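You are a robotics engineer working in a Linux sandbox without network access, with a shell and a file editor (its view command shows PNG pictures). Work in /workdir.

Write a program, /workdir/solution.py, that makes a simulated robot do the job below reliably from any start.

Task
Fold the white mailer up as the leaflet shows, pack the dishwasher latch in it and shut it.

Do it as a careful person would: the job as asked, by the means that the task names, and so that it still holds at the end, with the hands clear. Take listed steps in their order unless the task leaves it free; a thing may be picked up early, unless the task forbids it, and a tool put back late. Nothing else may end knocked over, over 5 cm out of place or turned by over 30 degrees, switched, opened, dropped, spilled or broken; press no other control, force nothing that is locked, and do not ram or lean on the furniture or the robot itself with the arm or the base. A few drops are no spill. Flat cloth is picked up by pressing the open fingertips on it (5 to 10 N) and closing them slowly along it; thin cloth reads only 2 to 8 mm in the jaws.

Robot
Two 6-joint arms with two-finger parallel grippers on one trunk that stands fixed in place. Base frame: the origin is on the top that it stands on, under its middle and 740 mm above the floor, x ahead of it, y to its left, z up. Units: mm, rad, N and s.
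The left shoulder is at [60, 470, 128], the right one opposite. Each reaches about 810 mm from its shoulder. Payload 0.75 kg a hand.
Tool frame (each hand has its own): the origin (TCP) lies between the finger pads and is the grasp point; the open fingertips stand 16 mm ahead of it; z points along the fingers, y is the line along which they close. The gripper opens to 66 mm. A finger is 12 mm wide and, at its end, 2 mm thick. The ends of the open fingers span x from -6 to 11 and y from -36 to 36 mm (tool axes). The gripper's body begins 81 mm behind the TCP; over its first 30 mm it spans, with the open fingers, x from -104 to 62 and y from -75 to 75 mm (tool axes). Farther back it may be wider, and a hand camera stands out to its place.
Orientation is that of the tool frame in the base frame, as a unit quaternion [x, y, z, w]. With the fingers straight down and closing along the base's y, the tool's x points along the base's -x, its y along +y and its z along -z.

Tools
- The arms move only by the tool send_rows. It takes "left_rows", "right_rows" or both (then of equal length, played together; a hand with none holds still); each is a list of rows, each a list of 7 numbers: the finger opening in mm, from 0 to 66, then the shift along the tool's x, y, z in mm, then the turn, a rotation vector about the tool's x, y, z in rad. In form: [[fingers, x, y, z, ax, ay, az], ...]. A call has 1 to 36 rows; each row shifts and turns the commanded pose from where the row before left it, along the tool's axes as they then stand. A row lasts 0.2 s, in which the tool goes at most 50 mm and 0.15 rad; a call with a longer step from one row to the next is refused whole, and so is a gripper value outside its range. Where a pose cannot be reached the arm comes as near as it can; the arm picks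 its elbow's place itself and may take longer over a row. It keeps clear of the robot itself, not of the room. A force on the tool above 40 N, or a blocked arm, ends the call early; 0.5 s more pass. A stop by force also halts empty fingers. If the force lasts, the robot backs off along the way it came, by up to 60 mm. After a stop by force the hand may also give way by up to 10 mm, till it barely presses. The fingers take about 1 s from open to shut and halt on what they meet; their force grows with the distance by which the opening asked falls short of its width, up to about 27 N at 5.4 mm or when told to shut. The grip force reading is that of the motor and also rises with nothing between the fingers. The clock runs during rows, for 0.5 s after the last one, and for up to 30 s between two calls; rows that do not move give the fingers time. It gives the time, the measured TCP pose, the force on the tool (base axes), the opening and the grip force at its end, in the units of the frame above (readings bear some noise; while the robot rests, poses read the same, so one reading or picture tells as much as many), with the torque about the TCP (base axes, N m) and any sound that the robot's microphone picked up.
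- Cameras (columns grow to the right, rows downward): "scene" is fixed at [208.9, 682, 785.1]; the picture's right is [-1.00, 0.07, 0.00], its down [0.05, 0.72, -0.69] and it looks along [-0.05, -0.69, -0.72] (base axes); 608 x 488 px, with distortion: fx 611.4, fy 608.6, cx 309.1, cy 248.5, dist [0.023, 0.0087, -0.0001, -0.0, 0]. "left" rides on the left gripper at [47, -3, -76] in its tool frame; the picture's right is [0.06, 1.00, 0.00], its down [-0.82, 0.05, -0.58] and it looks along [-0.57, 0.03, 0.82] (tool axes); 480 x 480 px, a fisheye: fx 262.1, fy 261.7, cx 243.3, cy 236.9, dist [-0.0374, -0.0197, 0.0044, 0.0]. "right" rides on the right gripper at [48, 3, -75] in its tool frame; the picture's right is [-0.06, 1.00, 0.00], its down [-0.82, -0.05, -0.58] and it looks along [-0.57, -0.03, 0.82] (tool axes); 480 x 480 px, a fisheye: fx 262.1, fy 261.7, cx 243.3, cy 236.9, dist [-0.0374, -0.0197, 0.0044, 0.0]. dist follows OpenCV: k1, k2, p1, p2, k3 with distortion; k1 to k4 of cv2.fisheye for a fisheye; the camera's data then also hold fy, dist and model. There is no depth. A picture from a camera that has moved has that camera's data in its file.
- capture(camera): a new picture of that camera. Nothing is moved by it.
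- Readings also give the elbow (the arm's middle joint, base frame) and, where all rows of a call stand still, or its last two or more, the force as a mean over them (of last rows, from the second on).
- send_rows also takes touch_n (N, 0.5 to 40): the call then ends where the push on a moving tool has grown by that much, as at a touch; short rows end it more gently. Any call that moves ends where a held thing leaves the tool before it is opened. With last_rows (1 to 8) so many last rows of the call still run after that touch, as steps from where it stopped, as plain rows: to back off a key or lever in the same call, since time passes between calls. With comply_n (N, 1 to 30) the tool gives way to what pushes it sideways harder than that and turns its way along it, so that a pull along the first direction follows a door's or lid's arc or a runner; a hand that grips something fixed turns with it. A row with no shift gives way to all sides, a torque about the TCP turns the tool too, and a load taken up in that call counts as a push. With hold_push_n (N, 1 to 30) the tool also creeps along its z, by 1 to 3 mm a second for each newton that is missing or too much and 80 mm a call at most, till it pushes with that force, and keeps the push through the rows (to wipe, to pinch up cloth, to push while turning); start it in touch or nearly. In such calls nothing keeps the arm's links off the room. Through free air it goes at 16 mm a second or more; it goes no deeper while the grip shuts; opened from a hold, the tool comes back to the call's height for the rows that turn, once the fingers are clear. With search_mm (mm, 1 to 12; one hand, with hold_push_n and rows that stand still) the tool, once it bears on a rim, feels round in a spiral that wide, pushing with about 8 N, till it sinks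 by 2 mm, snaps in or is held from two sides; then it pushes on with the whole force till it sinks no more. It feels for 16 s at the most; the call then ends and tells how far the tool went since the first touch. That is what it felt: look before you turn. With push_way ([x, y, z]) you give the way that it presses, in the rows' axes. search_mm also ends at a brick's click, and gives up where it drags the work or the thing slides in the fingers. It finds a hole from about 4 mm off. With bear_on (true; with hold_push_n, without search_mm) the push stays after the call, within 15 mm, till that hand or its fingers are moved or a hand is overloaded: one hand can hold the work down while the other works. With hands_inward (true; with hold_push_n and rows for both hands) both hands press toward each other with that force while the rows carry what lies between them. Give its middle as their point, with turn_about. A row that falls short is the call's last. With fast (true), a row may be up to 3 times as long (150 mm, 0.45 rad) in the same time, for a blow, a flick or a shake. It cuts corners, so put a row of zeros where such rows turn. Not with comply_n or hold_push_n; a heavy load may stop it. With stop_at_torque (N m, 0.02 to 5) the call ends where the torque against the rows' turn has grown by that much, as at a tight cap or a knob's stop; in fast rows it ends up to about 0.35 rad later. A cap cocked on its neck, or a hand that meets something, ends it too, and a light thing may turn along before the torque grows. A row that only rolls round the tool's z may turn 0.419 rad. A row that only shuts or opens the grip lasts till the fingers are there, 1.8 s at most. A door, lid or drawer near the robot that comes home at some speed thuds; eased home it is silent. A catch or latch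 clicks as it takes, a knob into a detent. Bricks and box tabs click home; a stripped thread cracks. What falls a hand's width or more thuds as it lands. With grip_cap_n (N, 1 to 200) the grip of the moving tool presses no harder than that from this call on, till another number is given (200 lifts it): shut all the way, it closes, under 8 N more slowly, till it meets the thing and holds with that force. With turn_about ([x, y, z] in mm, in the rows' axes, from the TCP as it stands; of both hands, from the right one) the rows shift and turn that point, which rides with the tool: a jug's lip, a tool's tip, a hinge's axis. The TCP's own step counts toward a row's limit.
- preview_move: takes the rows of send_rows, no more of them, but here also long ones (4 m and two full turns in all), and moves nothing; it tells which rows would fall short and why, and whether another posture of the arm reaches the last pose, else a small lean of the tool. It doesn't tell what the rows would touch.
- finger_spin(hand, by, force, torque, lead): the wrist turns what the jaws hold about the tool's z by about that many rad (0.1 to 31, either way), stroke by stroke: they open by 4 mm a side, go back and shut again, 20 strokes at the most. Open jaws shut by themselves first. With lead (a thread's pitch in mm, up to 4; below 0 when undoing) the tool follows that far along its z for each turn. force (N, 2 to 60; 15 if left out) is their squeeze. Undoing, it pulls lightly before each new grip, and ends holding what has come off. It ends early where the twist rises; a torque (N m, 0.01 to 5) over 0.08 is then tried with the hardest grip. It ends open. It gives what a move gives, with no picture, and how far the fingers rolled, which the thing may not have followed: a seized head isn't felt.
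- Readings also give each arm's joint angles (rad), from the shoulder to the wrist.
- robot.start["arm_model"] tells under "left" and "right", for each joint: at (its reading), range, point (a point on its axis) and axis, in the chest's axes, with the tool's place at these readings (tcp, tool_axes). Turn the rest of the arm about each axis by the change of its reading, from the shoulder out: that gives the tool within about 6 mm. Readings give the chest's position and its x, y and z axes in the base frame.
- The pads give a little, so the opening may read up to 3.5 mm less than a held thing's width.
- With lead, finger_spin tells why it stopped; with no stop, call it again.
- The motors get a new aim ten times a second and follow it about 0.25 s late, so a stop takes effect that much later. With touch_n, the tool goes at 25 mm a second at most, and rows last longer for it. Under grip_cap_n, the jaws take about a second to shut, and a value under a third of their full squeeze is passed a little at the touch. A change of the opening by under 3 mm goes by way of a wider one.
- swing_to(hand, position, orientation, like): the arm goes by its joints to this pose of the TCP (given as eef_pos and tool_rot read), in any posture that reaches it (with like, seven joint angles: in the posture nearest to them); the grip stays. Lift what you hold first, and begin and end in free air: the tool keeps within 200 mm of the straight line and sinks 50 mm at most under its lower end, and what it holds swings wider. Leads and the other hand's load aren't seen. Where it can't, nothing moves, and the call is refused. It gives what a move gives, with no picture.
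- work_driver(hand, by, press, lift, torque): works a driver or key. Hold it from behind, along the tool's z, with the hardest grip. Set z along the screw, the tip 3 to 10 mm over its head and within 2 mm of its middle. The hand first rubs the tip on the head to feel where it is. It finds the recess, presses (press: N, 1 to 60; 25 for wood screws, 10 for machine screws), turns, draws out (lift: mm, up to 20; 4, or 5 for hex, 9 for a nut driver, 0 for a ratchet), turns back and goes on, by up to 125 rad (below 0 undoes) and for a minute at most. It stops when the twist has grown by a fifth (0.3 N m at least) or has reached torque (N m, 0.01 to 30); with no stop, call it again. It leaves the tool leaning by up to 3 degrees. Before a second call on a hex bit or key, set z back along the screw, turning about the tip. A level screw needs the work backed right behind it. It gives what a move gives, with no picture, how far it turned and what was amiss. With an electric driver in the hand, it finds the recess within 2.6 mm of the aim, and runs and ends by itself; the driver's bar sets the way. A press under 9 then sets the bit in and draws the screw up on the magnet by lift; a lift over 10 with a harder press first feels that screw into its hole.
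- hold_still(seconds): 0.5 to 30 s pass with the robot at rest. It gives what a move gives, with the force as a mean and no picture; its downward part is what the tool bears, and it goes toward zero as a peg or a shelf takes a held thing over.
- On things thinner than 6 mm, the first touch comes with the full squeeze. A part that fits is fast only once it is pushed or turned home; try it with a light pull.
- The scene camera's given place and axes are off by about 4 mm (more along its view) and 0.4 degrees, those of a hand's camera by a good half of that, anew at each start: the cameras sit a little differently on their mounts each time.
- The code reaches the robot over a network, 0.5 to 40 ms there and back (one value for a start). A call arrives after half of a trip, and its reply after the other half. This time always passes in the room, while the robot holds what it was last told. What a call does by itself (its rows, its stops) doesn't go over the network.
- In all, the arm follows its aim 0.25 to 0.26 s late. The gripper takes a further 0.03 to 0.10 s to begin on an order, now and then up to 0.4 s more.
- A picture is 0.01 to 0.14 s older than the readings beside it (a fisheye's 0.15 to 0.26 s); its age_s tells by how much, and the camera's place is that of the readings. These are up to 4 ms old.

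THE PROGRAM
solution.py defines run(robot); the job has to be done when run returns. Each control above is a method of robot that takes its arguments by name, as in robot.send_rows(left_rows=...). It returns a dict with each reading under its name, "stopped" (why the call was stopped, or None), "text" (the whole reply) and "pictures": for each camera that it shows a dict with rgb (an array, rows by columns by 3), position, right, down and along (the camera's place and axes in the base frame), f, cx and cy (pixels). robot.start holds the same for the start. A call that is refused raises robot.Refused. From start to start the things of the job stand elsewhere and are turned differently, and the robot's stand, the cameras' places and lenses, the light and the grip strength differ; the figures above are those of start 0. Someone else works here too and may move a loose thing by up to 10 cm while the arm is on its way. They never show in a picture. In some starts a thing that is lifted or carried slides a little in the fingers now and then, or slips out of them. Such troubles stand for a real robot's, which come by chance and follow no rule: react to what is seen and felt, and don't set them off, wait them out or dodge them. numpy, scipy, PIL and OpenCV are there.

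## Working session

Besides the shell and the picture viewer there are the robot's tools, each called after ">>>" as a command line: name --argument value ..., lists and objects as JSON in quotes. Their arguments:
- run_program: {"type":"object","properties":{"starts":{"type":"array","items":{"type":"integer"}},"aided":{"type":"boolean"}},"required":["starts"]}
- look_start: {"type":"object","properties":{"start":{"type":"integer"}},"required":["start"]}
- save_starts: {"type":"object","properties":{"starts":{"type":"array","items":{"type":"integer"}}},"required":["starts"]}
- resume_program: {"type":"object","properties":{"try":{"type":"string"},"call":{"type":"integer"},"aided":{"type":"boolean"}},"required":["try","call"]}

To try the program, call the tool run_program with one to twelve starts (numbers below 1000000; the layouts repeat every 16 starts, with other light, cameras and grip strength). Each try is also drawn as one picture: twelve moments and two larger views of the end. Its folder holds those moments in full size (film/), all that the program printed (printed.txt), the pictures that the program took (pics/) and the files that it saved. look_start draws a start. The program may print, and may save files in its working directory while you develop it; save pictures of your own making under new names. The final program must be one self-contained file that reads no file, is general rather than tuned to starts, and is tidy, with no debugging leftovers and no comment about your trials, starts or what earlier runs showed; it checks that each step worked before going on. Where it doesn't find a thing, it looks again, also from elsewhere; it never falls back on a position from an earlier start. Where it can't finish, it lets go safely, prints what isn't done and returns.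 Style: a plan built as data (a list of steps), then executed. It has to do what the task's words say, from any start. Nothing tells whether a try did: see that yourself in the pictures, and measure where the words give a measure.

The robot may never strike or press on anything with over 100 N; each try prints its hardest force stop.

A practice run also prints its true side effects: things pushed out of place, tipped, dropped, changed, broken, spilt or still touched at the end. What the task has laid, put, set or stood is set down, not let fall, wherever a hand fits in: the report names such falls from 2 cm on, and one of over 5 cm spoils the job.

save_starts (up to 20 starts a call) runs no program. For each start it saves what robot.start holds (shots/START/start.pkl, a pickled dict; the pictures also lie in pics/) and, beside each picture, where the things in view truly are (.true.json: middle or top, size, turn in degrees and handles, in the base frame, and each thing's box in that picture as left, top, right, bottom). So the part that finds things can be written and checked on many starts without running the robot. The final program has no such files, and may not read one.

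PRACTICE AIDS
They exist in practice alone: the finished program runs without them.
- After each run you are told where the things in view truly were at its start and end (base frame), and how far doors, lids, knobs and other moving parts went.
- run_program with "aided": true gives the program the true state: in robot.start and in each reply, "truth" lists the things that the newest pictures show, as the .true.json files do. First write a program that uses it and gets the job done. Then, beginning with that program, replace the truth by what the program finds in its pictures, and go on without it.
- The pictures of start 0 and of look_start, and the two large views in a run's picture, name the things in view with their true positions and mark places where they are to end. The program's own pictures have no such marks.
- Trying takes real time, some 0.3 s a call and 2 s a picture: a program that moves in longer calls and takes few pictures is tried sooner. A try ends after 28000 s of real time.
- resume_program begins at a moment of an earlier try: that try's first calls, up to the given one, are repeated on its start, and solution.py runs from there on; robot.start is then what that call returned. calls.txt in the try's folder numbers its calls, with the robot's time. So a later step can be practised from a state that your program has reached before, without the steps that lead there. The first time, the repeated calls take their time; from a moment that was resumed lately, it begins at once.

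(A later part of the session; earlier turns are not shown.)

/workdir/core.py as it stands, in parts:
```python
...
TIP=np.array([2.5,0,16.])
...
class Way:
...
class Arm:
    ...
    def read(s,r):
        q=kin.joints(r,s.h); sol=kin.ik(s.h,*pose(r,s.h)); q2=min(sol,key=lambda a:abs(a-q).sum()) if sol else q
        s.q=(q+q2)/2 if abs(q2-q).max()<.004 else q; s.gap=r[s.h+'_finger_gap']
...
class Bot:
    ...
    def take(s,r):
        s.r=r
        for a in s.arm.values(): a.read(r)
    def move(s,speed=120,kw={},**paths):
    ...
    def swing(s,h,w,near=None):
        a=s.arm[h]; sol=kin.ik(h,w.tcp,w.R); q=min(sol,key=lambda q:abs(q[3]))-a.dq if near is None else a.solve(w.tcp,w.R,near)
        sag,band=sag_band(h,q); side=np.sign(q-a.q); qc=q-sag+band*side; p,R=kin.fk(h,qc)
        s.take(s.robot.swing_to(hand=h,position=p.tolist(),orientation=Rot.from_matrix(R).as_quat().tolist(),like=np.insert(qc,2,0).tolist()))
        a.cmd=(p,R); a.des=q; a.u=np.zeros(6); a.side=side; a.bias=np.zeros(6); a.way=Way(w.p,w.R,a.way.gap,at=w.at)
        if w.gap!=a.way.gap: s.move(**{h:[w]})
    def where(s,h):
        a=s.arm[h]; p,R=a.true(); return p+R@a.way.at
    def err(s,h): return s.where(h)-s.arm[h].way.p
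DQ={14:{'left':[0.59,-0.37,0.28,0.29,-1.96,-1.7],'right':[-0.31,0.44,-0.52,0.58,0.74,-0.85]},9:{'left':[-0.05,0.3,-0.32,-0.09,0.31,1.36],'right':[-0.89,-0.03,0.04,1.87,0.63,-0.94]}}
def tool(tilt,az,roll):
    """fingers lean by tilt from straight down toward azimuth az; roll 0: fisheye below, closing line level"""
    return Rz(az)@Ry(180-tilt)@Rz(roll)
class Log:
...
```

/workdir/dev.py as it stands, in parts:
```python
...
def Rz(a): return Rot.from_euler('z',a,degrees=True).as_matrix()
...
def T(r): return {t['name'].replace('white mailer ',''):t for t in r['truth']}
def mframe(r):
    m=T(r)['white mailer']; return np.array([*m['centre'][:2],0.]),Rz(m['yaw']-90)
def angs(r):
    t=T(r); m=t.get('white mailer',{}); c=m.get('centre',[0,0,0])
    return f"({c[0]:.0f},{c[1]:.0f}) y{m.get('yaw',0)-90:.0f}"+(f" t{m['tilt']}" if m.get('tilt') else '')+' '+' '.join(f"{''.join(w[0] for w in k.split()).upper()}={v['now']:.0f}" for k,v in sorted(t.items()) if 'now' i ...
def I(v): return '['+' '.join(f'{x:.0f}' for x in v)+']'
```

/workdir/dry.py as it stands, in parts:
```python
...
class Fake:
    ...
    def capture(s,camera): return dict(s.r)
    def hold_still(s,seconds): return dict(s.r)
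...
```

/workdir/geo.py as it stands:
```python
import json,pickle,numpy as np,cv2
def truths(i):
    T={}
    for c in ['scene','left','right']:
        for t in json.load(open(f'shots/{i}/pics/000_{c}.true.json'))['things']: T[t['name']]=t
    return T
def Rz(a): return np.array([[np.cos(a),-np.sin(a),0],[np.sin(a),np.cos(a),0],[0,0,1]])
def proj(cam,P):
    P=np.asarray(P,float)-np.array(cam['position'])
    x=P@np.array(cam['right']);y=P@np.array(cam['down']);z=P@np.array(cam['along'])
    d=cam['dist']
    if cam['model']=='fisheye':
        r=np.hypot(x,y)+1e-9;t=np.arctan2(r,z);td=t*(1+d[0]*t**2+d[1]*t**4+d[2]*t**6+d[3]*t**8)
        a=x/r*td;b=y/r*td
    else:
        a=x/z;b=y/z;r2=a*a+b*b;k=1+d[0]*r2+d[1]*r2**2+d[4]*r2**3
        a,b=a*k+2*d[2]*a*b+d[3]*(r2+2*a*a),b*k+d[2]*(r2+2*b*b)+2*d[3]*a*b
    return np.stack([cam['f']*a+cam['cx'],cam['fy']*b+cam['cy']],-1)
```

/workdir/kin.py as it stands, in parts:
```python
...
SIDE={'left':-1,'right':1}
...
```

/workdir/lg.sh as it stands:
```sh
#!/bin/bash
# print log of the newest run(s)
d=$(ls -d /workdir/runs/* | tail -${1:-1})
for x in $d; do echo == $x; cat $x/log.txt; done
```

```bash
cd /workdir && cp solution.py tmp/exp022.py && cat > solution.py <<'EOF'
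import os,sys
sys.path.insert(0,'/workdir')
from core import *
def run(robot):
    b=Bot(robot); log=Log()
    for h in SIDE: b.arm[h].dq=np.radians(DQ[9][h])
    c,M=mframe(robot.start); robot.capture(camera='scene')
    def W(p,R,g=0,push=(0,0,0),at=TIP): return Way(c+M@np.array(p,float),M@R,g,M@np.array(push,float),at)
    def padat(R,d): return TIP+[0,np.sign(R[:,1]@d)*33,0]
    Rh=tool(30,-90,180)
    b.swing('left',W([0,40,50],Rh,66)); b.move(left=[W([0,40,12],Rh,66),W([0,40,5],Rh,66,push=[0,0,-25])],speed=40)
    def height():
        t=T(b.r); a=np.radians(np.cumsum([t.get('left '+k,{}).get('now',0) for k in('outer wall','wall top','inner wall')])); return np.sin(a)@[51,6.7,47.4]
    last=None
    for tilt,dn,N in [(12,0,8),(12,3,8),(12,6,8),(12,3,4),(12,3,14),(12,3,20),(4,3,8),(4,3,14),(30,3,8),(30,3,14),(45,3,8),(45,3,14),(58,3,8),(58,3,14)]:
        R=tool(tilt,90,90); at=padat(R,[0,-1,0]); z0=2*np.sin(np.radians(tilt))
        def E(y,z,push=0,dn=0): return W([0,y,z+z0],R,66,[0,push,-dn],at)
        if 'dry' not in b.r: c,M=mframe(b.r)
        if tilt!=last: b.swing('right',E(-210,30))
        last=tilt
        b.move(right=[E(-210,8),E(-204,0,0,dn)],speed=50); zt=(b.where('right')[2]-z0,)
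        b.move(right=[E(-198.5,0,0,dn),E(-198.5,0,N,dn)],speed=50); p=M.T@(b.where('right')-c)
        b.move(right=[E(-198,15,N)],speed=200); out=[]
        for i in range(5):
            h=height(); out.append(f"{b.where('right')[2]-z0-h:.1f}" if h>2 else 'x')
            if h<2: break
            b.take(robot.hold_still(seconds=.5*2**max(0,i-1)))
        log(tilt,dn,N,'z %.1f'%zt,'y %.1f z %.1f'%(p[1]+198.5,p[2]-z0),'slip',*out,angs(b.r))
        b.move(right=[E(-200,5,2),E(-212,8)],speed=50)
EOF
python dry.py 9 | tail -22
```

```text
dry ok 63 calls
```

>>> run_program --starts '[9]' --aided true

```text
start 9: the program ran to its end; ended at 214 s after 130 calls; force stops 0; side effects: mailer is still touched; picture: runs/023_start9/film.png
truly, at the start (base frame, mm): white mailer middle [239.0, -42.0, 2.0], turned 101.0 degrees; dishwasher latch middle [283.0, 200.0, 12.0], turned 150.0 degrees; white mailer inside top [235.0, -43.0, 3.0], turned 101.0 degrees; white mailer left front ear middle [340.0, -138.0, 2.0], turned to -0.0 degrees (shut 90.0, open 0.0); white mailer left outer wall middle [262.0, -159.0, 2.0], turned to -0.0 degrees (shut 90.0, open 0.0); white mailer front wall middle [319.0, -26.0, 2.0], turned to 0.0 degrees (shut 90.0, open 0.0); white mailer left wall top middle [268.0, -187.0, 2.0], turned to 0.0 degrees (shut 90.0, open 0.0); white mailer left inner wall middle [273.0, -215.0, 2.0], turned to 0.0 degrees (shut 90.0, open 0.0); white mailer left back ear middle [182.0, -170.0, 2.0], turned to 0.0 degrees (shut 90.0, open 0.0); white mailer right front ear middle [295.0, 86.0, 2.0], turned to -0.0 degrees (shut 90.0, open 0.0); white mailer back wall middle [158.0, -58.0, 2.0], turned to -0.0 degrees (shut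 90.0, open 0.0); white mailer right inner wall middle [204.0, 131.0, 2.0], turned to 0.0 degrees (shut 90.0, open 0.0); white mailer right wall top middle [209.0, 103.0, 2.0], turned to 0.0 degrees (shut 90.0, open 0.0); white mailer right outer wall middle [215.0, 75.0, 2.0], turned to -0.0 degrees (shut 90.0, open 0.0); white mailer left lid wing middle [98.0, -173.0, 2.0], turned to 0.0 degrees (shut 90.0, open 0.0); white mailer lid middle [79.0, -74.0, 2.0], turned to -0.0 degrees (shut 90.0, open 0.0)
truly, at the end (base frame, mm): white mailer middle [241.0, -40.0, 2.0], turned 103.0 degrees; dishwasher latch middle [283.0, 200.0, 12.0], turned 150.0 degrees; white mailer inside top [237.0, -41.0, 3.0], turned 103.0 degrees; white mailer left inner wall middle [280.0, -212.0, 4.0], turned to 1.2 degrees (shut 90.0, open 0.0); white mailer right outer wall middle [214.0, 76.0, 2.0], turned to 0.1 degrees (shut 90.0, open 0.0); white mailer left wall top middle [273.0, -184.0, 2.0], turned to 1.2 degrees (shut 90.0, open 0.0); white mailer right wall top middle [208.0, 104.0, 2.0], turned to -0.0 degrees (shut 90.0, open 0.0); white mailer left outer wall middle [267.0, -156.0, 2.0], turned to 0.6 degrees (shut 90.0, open 0.0); white mailer back wall middle [161.0, -58.0, 2.0], turned to 0.0 degrees (shut 90.0, open 0.0); white mailer right back ear middle [137.0, 54.0, 2.0], turned to 0.0 degrees (shut 90.0, open 0.0); white mailer front wall middle [320.0, -22.0, 2.0], turned to 0.1 degrees (shut 90.0, open 0.0); white mailer right front ear middle [294.0, 90.0, 2.0], turned to 0.0 degrees (shut 90.0, open 0.0); white mailer right inner wall middle [202.0, 132.0, 2.0], turned to -0.0 degrees (shut 90.0, open 0.0); white mailer left front ear middle [345.0, -134.0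, 2.0], turned to 0.0 degrees (shut 90.0, open 0.0); white mailer left back ear middle [187.0, -170.0, 2.0], turned to -0.0 degrees (shut 90.0, open 0.0); white mailer right lid wing middle [59.0, 22.0, 2.0], turned to 0.0 degrees (shut 90.0, open 0.0)
truly, parts that move: white mailer left front ear turns from 90 (shut) to 0 (open) degrees: -0 at the start, -0 to -0 on the way, 0 at the end; white mailer left outer wall turns from 90 (shut) to 0 (open) degrees: -0 at the start, -0 to 9.5 on the way, 0.6 at the end; white mailer front wall turns from 90 (shut) to 0 (open) degrees: 0 at the start, 0 to 0.1 on the way, 0.1 at the end; white mailer left wall top turns from 90 (shut) to 0 (open) degrees: 0 at the start, 0 to 11.2 on the way, 1.2 at the end; white mailer left inner wall turns from 90 (shut) to 0 (open) degrees: 0 at the start, 0 to 10.9 on the way, 1.2 at the end; white mailer left back ear turns from 90 (shut) to 0 (open) degrees: 0 at the start, 0 to 0 on the way, -0 at the end; white mailer right front ear turns from 90 (shut) to 0 (open) degrees: -0 at the start, -0 to -0 on the way, 0 at the end; white mailer back wall turns from 90 (shut) to 0 (open) degrees: -0 at the start, -0 to -0 on the way, 0 at the end
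```

```bash
cd /workdir && ./lg.sh
```

```text
== /workdir/runs/023_start9
12 0 8 z 0.0 y -1.1 z 0.5 slip 1.1 x (239,-42) y11 
12 3 8 z -0.6 y -0.7 z 0.3 slip -1.3 -1.0 -1.1 -1.0 -1.0 (239,-41) y12 LIW=4 LOW=5 LWT=5
12 6 8 z -0.2 y -0.8 z 0.7 slip -2.5 -2.8 -2.7 -2.5 -2.7 (239,-41) y12 LIW=5 LOW=6 LWT=6
12 3 4 z -0.6 y -0.9 z 0.5 slip -2.3 -2.3 -2.1 -2.4 -2.3 (239,-41) y12 LIW=4 LOW=7 LWT=5
12 3 14 z -0.3 y -0.5 z 0.2 slip -2.8 -3.0 -3.1 -3.2 -2.8 (240,-41) y12 LIW=7 LOW=5 LWT=8
12 3 20 z -0.4 y -0.0 z 0.5 slip -3.9 -3.8 -3.9 -3.6 -4.0 (240,-40) y12 LIW=11 LOW=3 LWT=11
4 3 8 z -0.4 y -1.0 z 0.1 slip -3.3 -3.2 -3.2 -3.0 -3.1 (240,-40) y13 LIW=5 LOW=6 LWT=6
4 3 14 z -0.4 y -0.8 z 0.3 slip -3.0 -2.9 -3.0 -2.8 -2.9 (241,-40) y13 LIW=8 LOW=4 LWT=8
30 3 8 z -0.4 y 0.3 z 0.5 slip -3.0 -3.2 -3.1 -3.5 -3.2 (241,-40) y13 LIW=4 LOW=8 LWT=5
30 3 14 z -0.4 y 0.2 z 0.1 slip -4.2 -3.9 -4.0 -4.3 -4.5 (241,-40) y13 LIW=4 LOW=9 LWT=5
45 3 8 z -0.5 y 1.5 z 1.0 slip -4.1 -4.2 -4.2 -4.0 -3.9 (241,-40) y13 LIW=4 LOW=8 LWT=4
45 3 14 z -0.2 y 4.1 z 2.2 slip -6.2 -6.2 -6.0 -6.0 -6.2 (241,-40) y13 LIW=4 LOW=10 LWT=5
58 3 8 z -0.7 y 0.1 z -0.3 slip -3.8 -3.7 -3.5 -3.6 -3.7 (241,-40) y13 LIW=3 LOW=8 LWT=4
58 3 14 z -0.4 y 3.6 z 0.7 slip -4.3 -4.0 -3.9 -3.9 -3.7 (241,-40) y13 LIW=4 LOW=9 LWT=5
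```

```bash
cd /workdir
cat > solution.py <<'EOF'
import os,sys
sys.path.insert(0,'/workdir')
from core import *
def run(robot):
    b=Bot(robot); log=Log()
    for h in SIDE: b.arm[h].dq=np.radians(DQ[9][h])
    c,M=mframe(robot.start); robot.capture(camera='scene')
    def W(p,R,g=0,push=(0,0,0),at=TIP): return Way(c+M@np.array(p,float),M@R,g,M@np.array(push,float),at)
    def st(tag): log(tag,I(M.T@b.err('left')),I(M.T@b.err('right')),'F',I(M.T@b.r['right_ft_force']),angs(b.r))
    def padat(R,d,g=66): return TIP+[0,np.sign(R[:,1]@d)*g/2,0]
    Rl,Rr=tool(15,-90,180),tool(15,90,180)
    def two(z,N=0): return dict(left=[W([0,110,z],Rl,0,[0,0,-N])],right=[W([0,-110,z],Rr,0,[0,0,-N])])
    b.swing('left',two(60)['left'][0]); b.swing('right',two(60)['right'][0]); b.move(**two(10),speed=80); b.move(**two(4,8),speed=30)
    c,M=np.array([228,-25,0.]),Rz(-4); b.move(**two(4,8),speed=40); b.move(**two(8),speed=30); b.move(**two(60)); st('free')
    if 'dry' not in b.r: c,M=mframe(b.r)
    Rh=tool(20,-90,180)
    def arc(a,r,N=0,T=0,dn=0,t=5,off=-1.5):
        R=tool(t,180,-90); a=np.radians(a); u=np.array([np.cos(a),0,np.sin(a)]); n=np.array([-np.sin(a),0,np.cos(a)])
        return W(np.array([56.5,-55,1.5])+r*u+off*n,R,66,-N*u+T*n-[0,0,dn],padat(R,[1,0,0]))
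    b.swing('left',W([-30,60,40],Rh,66)); b.swing('right',arc(30,65))
    b.move(left=[W([-30,60,10],Rh,66),W([-30,60,4],Rh,66,push=[0,0,-25])],right=[arc(8,56),arc(0,55,dn=8)],speed=40); st('hold')
    b.move(right=[arc(0,50.5,dn=8),arc(0,50.5,9,dn=8)],speed=40); st('edge')
    b.move(right=[arc(10,50.5,9,3),arc(24,50.5,9,5),arc(10,50.5,6),arc(6,57)],speed=200); st('scratch')
    b.move(right=[arc(5,56,t=20),arc(0,55,dn=5,t=20),arc(0,49,6,dn=5,t=20)],speed=40); st('in')
    b.move(right=[arc(a,48,6,5,t=20) for a in (10,20,30)],speed=60); st(30)
    b.move(right=[arc(45,46,4,6,t=15),arc(60,43,4,7,t=10),arc(75,40,3,8,t=5),arc(90,40,0,8,t=0)],speed=60); st(90)
    def fold(top,T): return [arc(a,40,0,8,t=0) for a in range(90,top,15)]+[arc(top,40,0,T,t=0)]
    def rel(): b.move(right=[arc(a,40,t=0) for a in (120,100,80)]+[arc(60,42,t=0)],speed=60); st('released')
    b.move(right=fold(122,8),speed=60); st('122'); b.take(robot.hold_still(seconds=8)); st('held'); rel()
    b.move(right=fold(122,20),speed=60); st('122'); rel()
    b.move(right=fold(135,10),speed=60); st('135'); rel()
    b.move(right=fold(135,10),speed=60); st('135'); b.take(robot.hold_still(seconds=8)); st('held'); rel()
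    b.move(right=fold(138,25),speed=100); st('hard'); rel()
    b.move(right=fold(138,25),speed=100); b.take(robot.hold_still(seconds=8)); st('hard held'); rel()
    def ear(e,r=38,z=24,off=9):
        e=np.radians(e); return W([60-r*np.sin(e)+off*np.cos(e),-90-r*np.cos(e)-off*np.sin(e),z],tool(0,180,-90),0)
    b.move(right=[arc(60,70,t=0),W([100,-128,70],tool(0,180,-90),0),ear(-15)]); st('at ear'); e0=0
    for top in (90,120,140,160,175):
        b.move(right=[ear(e) for e in range(e0,top,15)]+[ear(top)],speed=60); st(top)
        e0=top//2-20; b.move(right=[ear(e) for e in range(top,e0,-15)]+[ear(e0)],speed=80); st('rel')
    robot.capture(camera='right')
EOF
python dry.py 9 | tail -22
```

```text
dry ok 42 calls
```

>>> run_program --starts '[9]' --aided true

```text
start 9: the program ran to its end; ended at 111 s after 47 calls; force stops 0; side effects: mailer is still touched; mailer back is still touched; picture: runs/024_start9/film.png
truly, at the start (base frame, mm): white mailer middle [239.0, -42.0, 2.0], turned 101.0 degrees; dishwasher latch middle [283.0, 200.0, 12.0], turned 150.0 degrees; white mailer inside top [235.0, -43.0, 3.0], turned 101.0 degrees; white mailer left front ear middle [340.0, -138.0, 2.0], turned to -0.0 degrees (shut 90.0, open 0.0); white mailer left outer wall middle [262.0, -159.0, 2.0], turned to -0.0 degrees (shut 90.0, open 0.0); white mailer front wall middle [319.0, -26.0, 2.0], turned to 0.0 degrees (shut 90.0, open 0.0); white mailer left wall top middle [268.0, -187.0, 2.0], turned to 0.0 degrees (shut 90.0, open 0.0); white mailer left inner wall middle [273.0, -215.0, 2.0], turned to 0.0 degrees (shut 90.0, open 0.0); white mailer left back ear middle [182.0, -170.0, 2.0], turned to 0.0 degrees (shut 90.0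, open 0.0); white mailer right front ear middle [295.0, 86.0, 2.0], turned to -0.0 degrees (shut 90.0, open 0.0); white mailer back wall middle [158.0, -58.0, 2.0], turned to -0.0 degrees (shut 90.0, open 0.0); white mailer right inner wall middle [204.0, 131.0, 2.0], turned to 0.0 degrees (shut 90.0, open 0.0); white mailer right wall top middle [209.0, 103.0, 2.0], turned to 0.0 degrees (shut 90.0, open 0.0); white mailer right outer wall middle [215.0, 75.0, 2.0], turned to -0.0 degrees (shut 90.0, open 0.0); white mailer left lid wing middle [98.0, -173.0, 2.0], turned to 0.0 degrees (shut 90.0, open 0.0); white mailer lid middle [79.0, -74.0, 2.0], turned to -0.0 degrees (shut 90.0, open 0.0)
truly, at the end (base frame, mm): white mailer middle [228.0, -28.0, 2.0], turned 90.0 degrees; dishwasher latch middle [283.0, 200.0, 12.0], turned 150.0 degrees; white mailer inside top [224.0, -28.0, 3.0], turned 90.0 degrees; white mailer left outer wall middle [228.0, -147.0, 2.0], turned to 0.0 degrees (shut 90.0, open 0.0); white mailer left wall top middle [228.0, -176.0, 2.0], turned to 0.2 degrees (shut 90.0, open 0.0); white mailer right outer wall middle [228.0, 91.0, 2.0], turned to 0.1 degrees (shut 90.0, open 0.0); white mailer left front ear middle [309.0, -143.0, 2.0], turned to 0.0 degrees (shut 90.0, open 0.0); white mailer right back ear middle [147.0, 86.0, 2.0], turned to 0.1 degrees (shut 90.0, open 0.0); white mailer left inner wall middle [228.0, -204.0, 2.0], turned to -0.0 degrees (shut 90.0, open 0.0); white mailer right wall top middle [228.0, 120.0, 2.0], turned to 0.2 degrees (shut 90.0, open 0.0); white mailer back wall middle [146.0, -28.0, 2.0], turned to 0.0 degrees (shut 90.0, open 0.0); white mailer right inner wall middle [228.0, 148.0,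 2.0], turned to -0.0 degrees (shut 90.0, open 0.0); white mailer left back ear middle [147.0, -143.0, 2.0], turned to 0.0 degrees (shut 90.0, open 0.0); white mailer right front ear middle [309.0, 86.0, 2.0], turned to 0.0 degrees (shut 90.0, open 0.0); white mailer front wall middle [310.0, -28.0, 2.0], turned to 1.0 degrees (shut 90.0, open 0.0); white mailer right lid wing middle [64.0, 72.0, 2.0], turned to 0.1 degrees (shut 90.0, open 0.0)
truly, parts that move: white mailer left front ear turns from 90 (shut) to 0 (open) degrees: -0 at the start, -0 to -0 on the way, 0 at the end; white mailer left outer wall turns from 90 (shut) to 0 (open) degrees: -0 at the start, -0 to 0.1 on the way, 0 at the end; white mailer front wall turns from 90 (shut) to 0 (open) degrees: 0 at the start, 0 to 1.1 on the way, 1 at the end; white mailer left wall top turns from 90 (shut) to 0 (open) degrees: 0 at the start, 0 to 0.2 on the way, 0.2 at the end; white mailer left inner wall turns from 90 (shut) to 0 (open) degrees: 0 at the start, 0 to 0 on the way, -0 at the end; white mailer left back ear turns from 90 (shut) to 0 (open) degrees: 0 at the start, 0 to 0 on the way, 0 at the end; white mailer right front ear turns from 90 (shut) to 0 (open) degrees: -0 at the start, -0 to -0 on the way, 0 at the end; white mailer back wall turns from 90 (shut) to 0 (open) degrees: -0 at the start, -0 to -0 on the way, 0 at the end
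```

```bash
cd /workdir && ./lg.sh
```

```text
== /workdir/runs/024_start9
free [-1 1 -1] [0 1 0] F [0 0 -4] (229,-28) y0 
hold [-4 3 -1] [-2 -3 -0] F [-2 -4 12] (229,-28) y0 
edge [-3 3 -0] [1 -3 0] F [7 4 5] (229,-28) y0 
scratch [-4 3 -1] [1 0 0] F [-3 -4 1] (228,-29) y0 
in [-4 3 -1] [1 -4 0] F [9 6 1] (228,-29) y0 
30 [-4 3 -1] [-7 -1 -1] F [6 7 -2] (228,-29) y0 
90 [-4 3 -1] [-9 0 -2] F [4 6 -2] (228,-29) y0 
122 [-4 3 -1] [-6 -4 -5] F [3 5 -2] (228,-29) y0 
held [-4 3 -1] [-7 -4 -5] F [2 4 -1] (228,-29) y0 
released [-4 3 -1] [1 -2 -0] F [-3 -6 0] (228,-29) y0 
122 [-4 3 -1] [-19 -8 -14] F [1 0 2] (228,-29) y0 
released [-4 3 -1] [2 -1 0] F [-4 -6 0] (228,-29) y0 
135 [-4 3 -1] [-9 -5 -7] F [1 1 2] (228,-29) y0 
released [-4 3 -1] [1 -1 1] F [-3 -7 0] (228,-29) y0 
135 [-4 3 -1] [-10 -5 -8] F [0 0 2] (228,-28) y0 
held [-4 3 -1] [-10 -5 -10] F [0 -1 2] (228,-28) y0 
released [-4 3 -1] [1 -1 0] F [-5 -5 -0] (228,-28) y0 
hard [-4 3 -1] [-20 -15 -19] F [-0 -1 2] (228,-28) y0 
released [-4 3 -1] [1 -1 1] F [-4 -5 -0] (228,-28) y0 
hard held [-4 3 -1] [-20 -15 -20] F [1 0 1] (228,-28) y0 
released [-4 3 -1] [0 -2 1] F [-4 -7 -0] (228,-28) y0 
at ear [-4 3 -1] [-1 -2 -0] F [1 -0 2] (228,-28) y0 
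90 [-4 3 -1] [0 -1 -0] F [-2 -5 0] (228,-28) y0 
rel [-4 3 -1] [-0 -1 -0] F [-5 -4 -0] (228,-28) y0 
120 [-4 3 -1] [-0 -1 -1] F [-2 -6 0] (228,-28) y0 
rel [-4 3 -1] [-0 -2 -1] F [0 2 -2] (228,-28) y0 
140 [-4 3 -1] [0 -1 0] F [-3 -7 0] (228,-28) y0 
rel [-4 3 -1] [-0 -1 -0] F [2 6 -2] (228,-28) y0 
160 [-4 3 -1] [0 -1 0] F [-4 -5 1] (228,-28) y0 
rel [-4 3 -1] [-0 -1 -0] F [3 6 -2] (228,-28) y0 
175 [-4 3 -1] [-0 -1 0] F [-4 -6 0] (228,-28) y0 
rel [-4 4 -1] [-0 -1 -1] F [3 6 -2] (228,-28) y0 
```

```bash
cd /workdir && cp solution.py tmp/exp024.py
python - <<'EOF'
s=open('solution.py').read()
s=s[:s.index("    b.move(right=[arc(0,50.5,dn=8)")]
s+='''    def fw(): return T(b.r)['front wall']['now']
    for t,dn,N in [(5,3,10),(5,3,14),(5,3,18),(5,1,10),(5,1,14),(5,6,14),(5,6,18),(12,3,14),(20,3,14),(3.5,3,14)]:
        if 'dry' not in b.r: c,M=mframe(b.r)
        out=[]
        for k in range(2):
            b.move(right=[arc(6,57,t=t),arc(0,55,dn=3,t=t),arc(0,50.5,3,dn=3,t=t),arc(0,50.5,N,dn=dn,t=t),arc(0,50.5,N,dn=dn,t=t)],speed=40); e=M.T@b.err('right'); a0=fw()
            b.move(right=[arc(0,50.5,N,t=t),arc(7,50.5,N,2,t=t)],speed=60); a1=fw()
            b.take(robot.hold_still(seconds=1.5)); a2=fw()
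            b.move(right=[arc(2,50.5,N/2,t=t),arc(2,57,t=t)],speed=60); out.append(f"e {e[0]:.1f} {e[2]:.1f} a {a0} {a1} {a2} {fw()} |")
        log(t,dn,N,*out,angs(b.r))
        b.move(right=[arc(15,57,t=t),arc(15,44,t=t),arc(4,44,dn=6,t=t),arc(15,44,t=t),arc(15,57,t=t)],speed=60)
'''
open('solution.py','w').write(s)
EOF
python dry.py 9 | tail -22
```

```text
dry ok 84 calls
```

```bash
cd /workdir && ls && cat core.py
```

```text
__pycache__
coll.py
core.py
dev.py
dry.py
fit0.py
geo.py
kin.py
lg.sh
model.py
mont.py
pics
runs
shots
solution.py
start0
t1.py
t2.py
t3.py
t4.py
tmp
import numpy as np, pickle, cv2
from scipy.spatial.transform import Rotation as Rot
import kin
from kin import SIDE
from dev import unit,frame,Rx,Ry,Rz,pose,T,mframe,angs,I
TIP=np.array([2.5,0,16.])
GIVE=np.radians([0.14,0.14,0.25,0.6,0.6,1.0])   # rad per N m
def gravity(h,q):
    p,R,pts,ax=kin.chain(h,q); ms=[(0.8,(pts[1]+pts[2])/2,1),(0.8,(pts[2]+pts[3])/2,3),(0.9,pts[3]+R@[-10,0,70],5)]
    return np.array([sum(ax[j]@np.cross(c-pts[j],[0,0,-9.8*m]) for m,c,k in ms if k>=j) for j in range(6)])/1000
def sag_band(h,q):
    G=gravity(h,q)
    return np.radians([0,0.11+0.135*G[1],-0.4+0.265*G[2],0.75*G[3],0.5*G[4],0]),np.radians([0.28,0.16+0.072*abs(G[1]),0.48,0.17,0.13,0.25])
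class Way:
    def __init__(s,p,R,gap=0,push=(0,0,0),at=TIP):
        s.p=np.array(p,float); s.R=R; s.gap=gap; s.push=np.array(push,float); s.at=np.array(at,float)
    @property
    def tcp(s): return s.p-s.R@s.at
class Arm:
    def __init__(s,h,r):
        s.h=h; s.dq=np.zeros(6); s.read(r); s.sync()
    def read(s,r):
        q=kin.joints(r,s.h); sol=kin.ik(s.h,*pose(r,s.h)); q2=min(sol,key=lambda a:abs(a-q).sum()) if sol else q
        s.q=(q+q2)/2 if abs(q2-q).max()<.004 else q; s.gap=r[s.h+'_finger_gap']
    def sync(s):
        s.des=s.q.copy(); s.u=np.zeros(6); s.side=np.zeros(6); s.cmd=kin.fk(s.h,s.q-sag_band(s.h,s.q)[0]); s.bias=np.zeros(6)
        p,R=s.true(); s.way=Way(p+R@TIP,R,66 if s.gap>60 else max(0,s.gap))
    def true(s): return kin.fk(s.h,s.q+s.dq)
    def solve(s,p,R,near):
        sol=kin.ik(s.h,p,R)
        if not sol: raise ValueError(f'{s.h} cannot reach {p}')
        return min(sol,key=lambda a:abs(a-near).sum())-s.dq
    def row(s,w):
        q=s.solve(w.tcp,w.R,s.des); sag,band=sag_band(s.h,q)
        if abs(q-s.des).max()>1: print('JUMP',s.h,q,s.des)
        tau=kin.jac(s.h,q).T@np.r_[w.push,np.cross(w.R@w.at,w.push)]/1000; u=tau*GIVE
        s.side=np.clip(s.side+(q+u-s.des-s.u)/np.radians(0.08),-1,1); s.des=q; s.u=u
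        p,R=kin.fk(s.h,q-sag+band*s.side+u+s.bias); p0,R0=s.cmd; s.cmd=(p,R); s.way=w
        return [float(np.clip(w.gap,0,66)),*map(float,R0.T@(p-p0)),*map(float,Rot.from_matrix(R0.T@R).as_rotvec())]
def blend(a,b,f):
    R=a.R@Rot.from_rotvec(Rot.from_matrix(a.R.T@b.R).as_rotvec()*f).as_matrix(); p0=a.tcp+a.R@b.at
    return Way(p0+(b.p-p0)*f,R,a.gap+(b.gap-a.gap)*f,a.push+(b.push-a.push)*f,b.at)
class Bot:
    def __init__(s,robot):
        s.robot=robot; s.r=robot.start; s.arm={h:Arm(h,s.r) for h in SIDE}
    def take(s,r):
        s.r=r
        for a in s.arm.values(): a.read(r)
    def move(s,speed=120,kw={},**paths):
        rows={h:[] for h in paths}
        for i in range(max(map(len,paths.values()))):
            seg={h:(s.arm[h].way,w[min(i,len(w)-1)]) for h,w in paths.items()}
            n=max(max(np.linalg.norm(b.tcp-a.tcp)/(speed*.2),np.linalg.norm(Rot.from_matrix(a.R.T@b.R).as_rotvec())/min(.11,speed*.002),abs(b.gap-a.gap)/14,np.linalg.norm(b.push-a.push)/4) for a,b in seg.values())
            n=max(1,int(np.ceil(n-1e-6)))
            for h,(a,b) in seg.items(): rows[h]+=[s.arm[h].row(blend(a,b,(k+1)/n)) for k in range(n)]
        n=len(next(iter(rows.values())))
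        for i in range(0,n,36):
            s.take(s.robot.send_rows(**{h+'_rows':v[i:i+36] for h,v in rows.items()},**kw))
            if s.r['stopped']:
                print('STOP',s.r['stopped'])
                for h in paths: s.arm[h].sync()
                return False
        return True
    def swing(s,h,w,near=None):
        a=s.arm[h]; sol=kin.ik(h,w.tcp,w.R); q=min(sol,key=lambda q:abs(q[3]))-a.dq if near is None else a.solve(w.tcp,w.R,near)
        sag,band=sag_band(h,q); side=np.sign(q-a.q); qc=q-sag+band*side; p,R=kin.fk(h,qc)
        s.take(s.robot.swing_to(hand=h,position=p.tolist(),orientation=Rot.from_matrix(R).as_quat().tolist(),like=np.insert(qc,2,0).tolist()))
        a.cmd=(p,R); a.des=q; a.u=np.zeros(6); a.side=side; a.bias=np.zeros(6); a.way=Way(w.p,w.R,a.way.gap,at=w.at)
        if w.gap!=a.way.gap: s.move(**{h:[w]})
    def where(s,h):
        a=s.arm[h]; p,R=a.true(); return p+R@a.way.at
    def err(s,h): return s.where(h)-s.arm[h].way.p
DQ={14:{'left':[0.59,-0.37,0.28,0.29,-1.96,-1.7],'right':[-0.31,0.44,-0.52,0.58,0.74,-0.85]},9:{'left':[-0.05,0.3,-0.32,-0.09,0.31,1.36],'right':[-0.89,-0.03,0.04,1.87,0.63,-0.94]}}
def tool(tilt,az,roll):
    """fingers lean by tilt from straight down toward azimuth az; roll 0: fisheye below, closing line level"""
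    return Rz(az)@Ry(180-tilt)@Rz(roll)
class Log:
    def __init__(s): s.f=open('log.txt','w')
    def __call__(s,*a): print(*a,file=s.f,flush=True)

def low(R,gap):
    """the lower fingertip"""
    return TIP+[0,-np.sign(R[2,1])*(gap/2+1),0]
```

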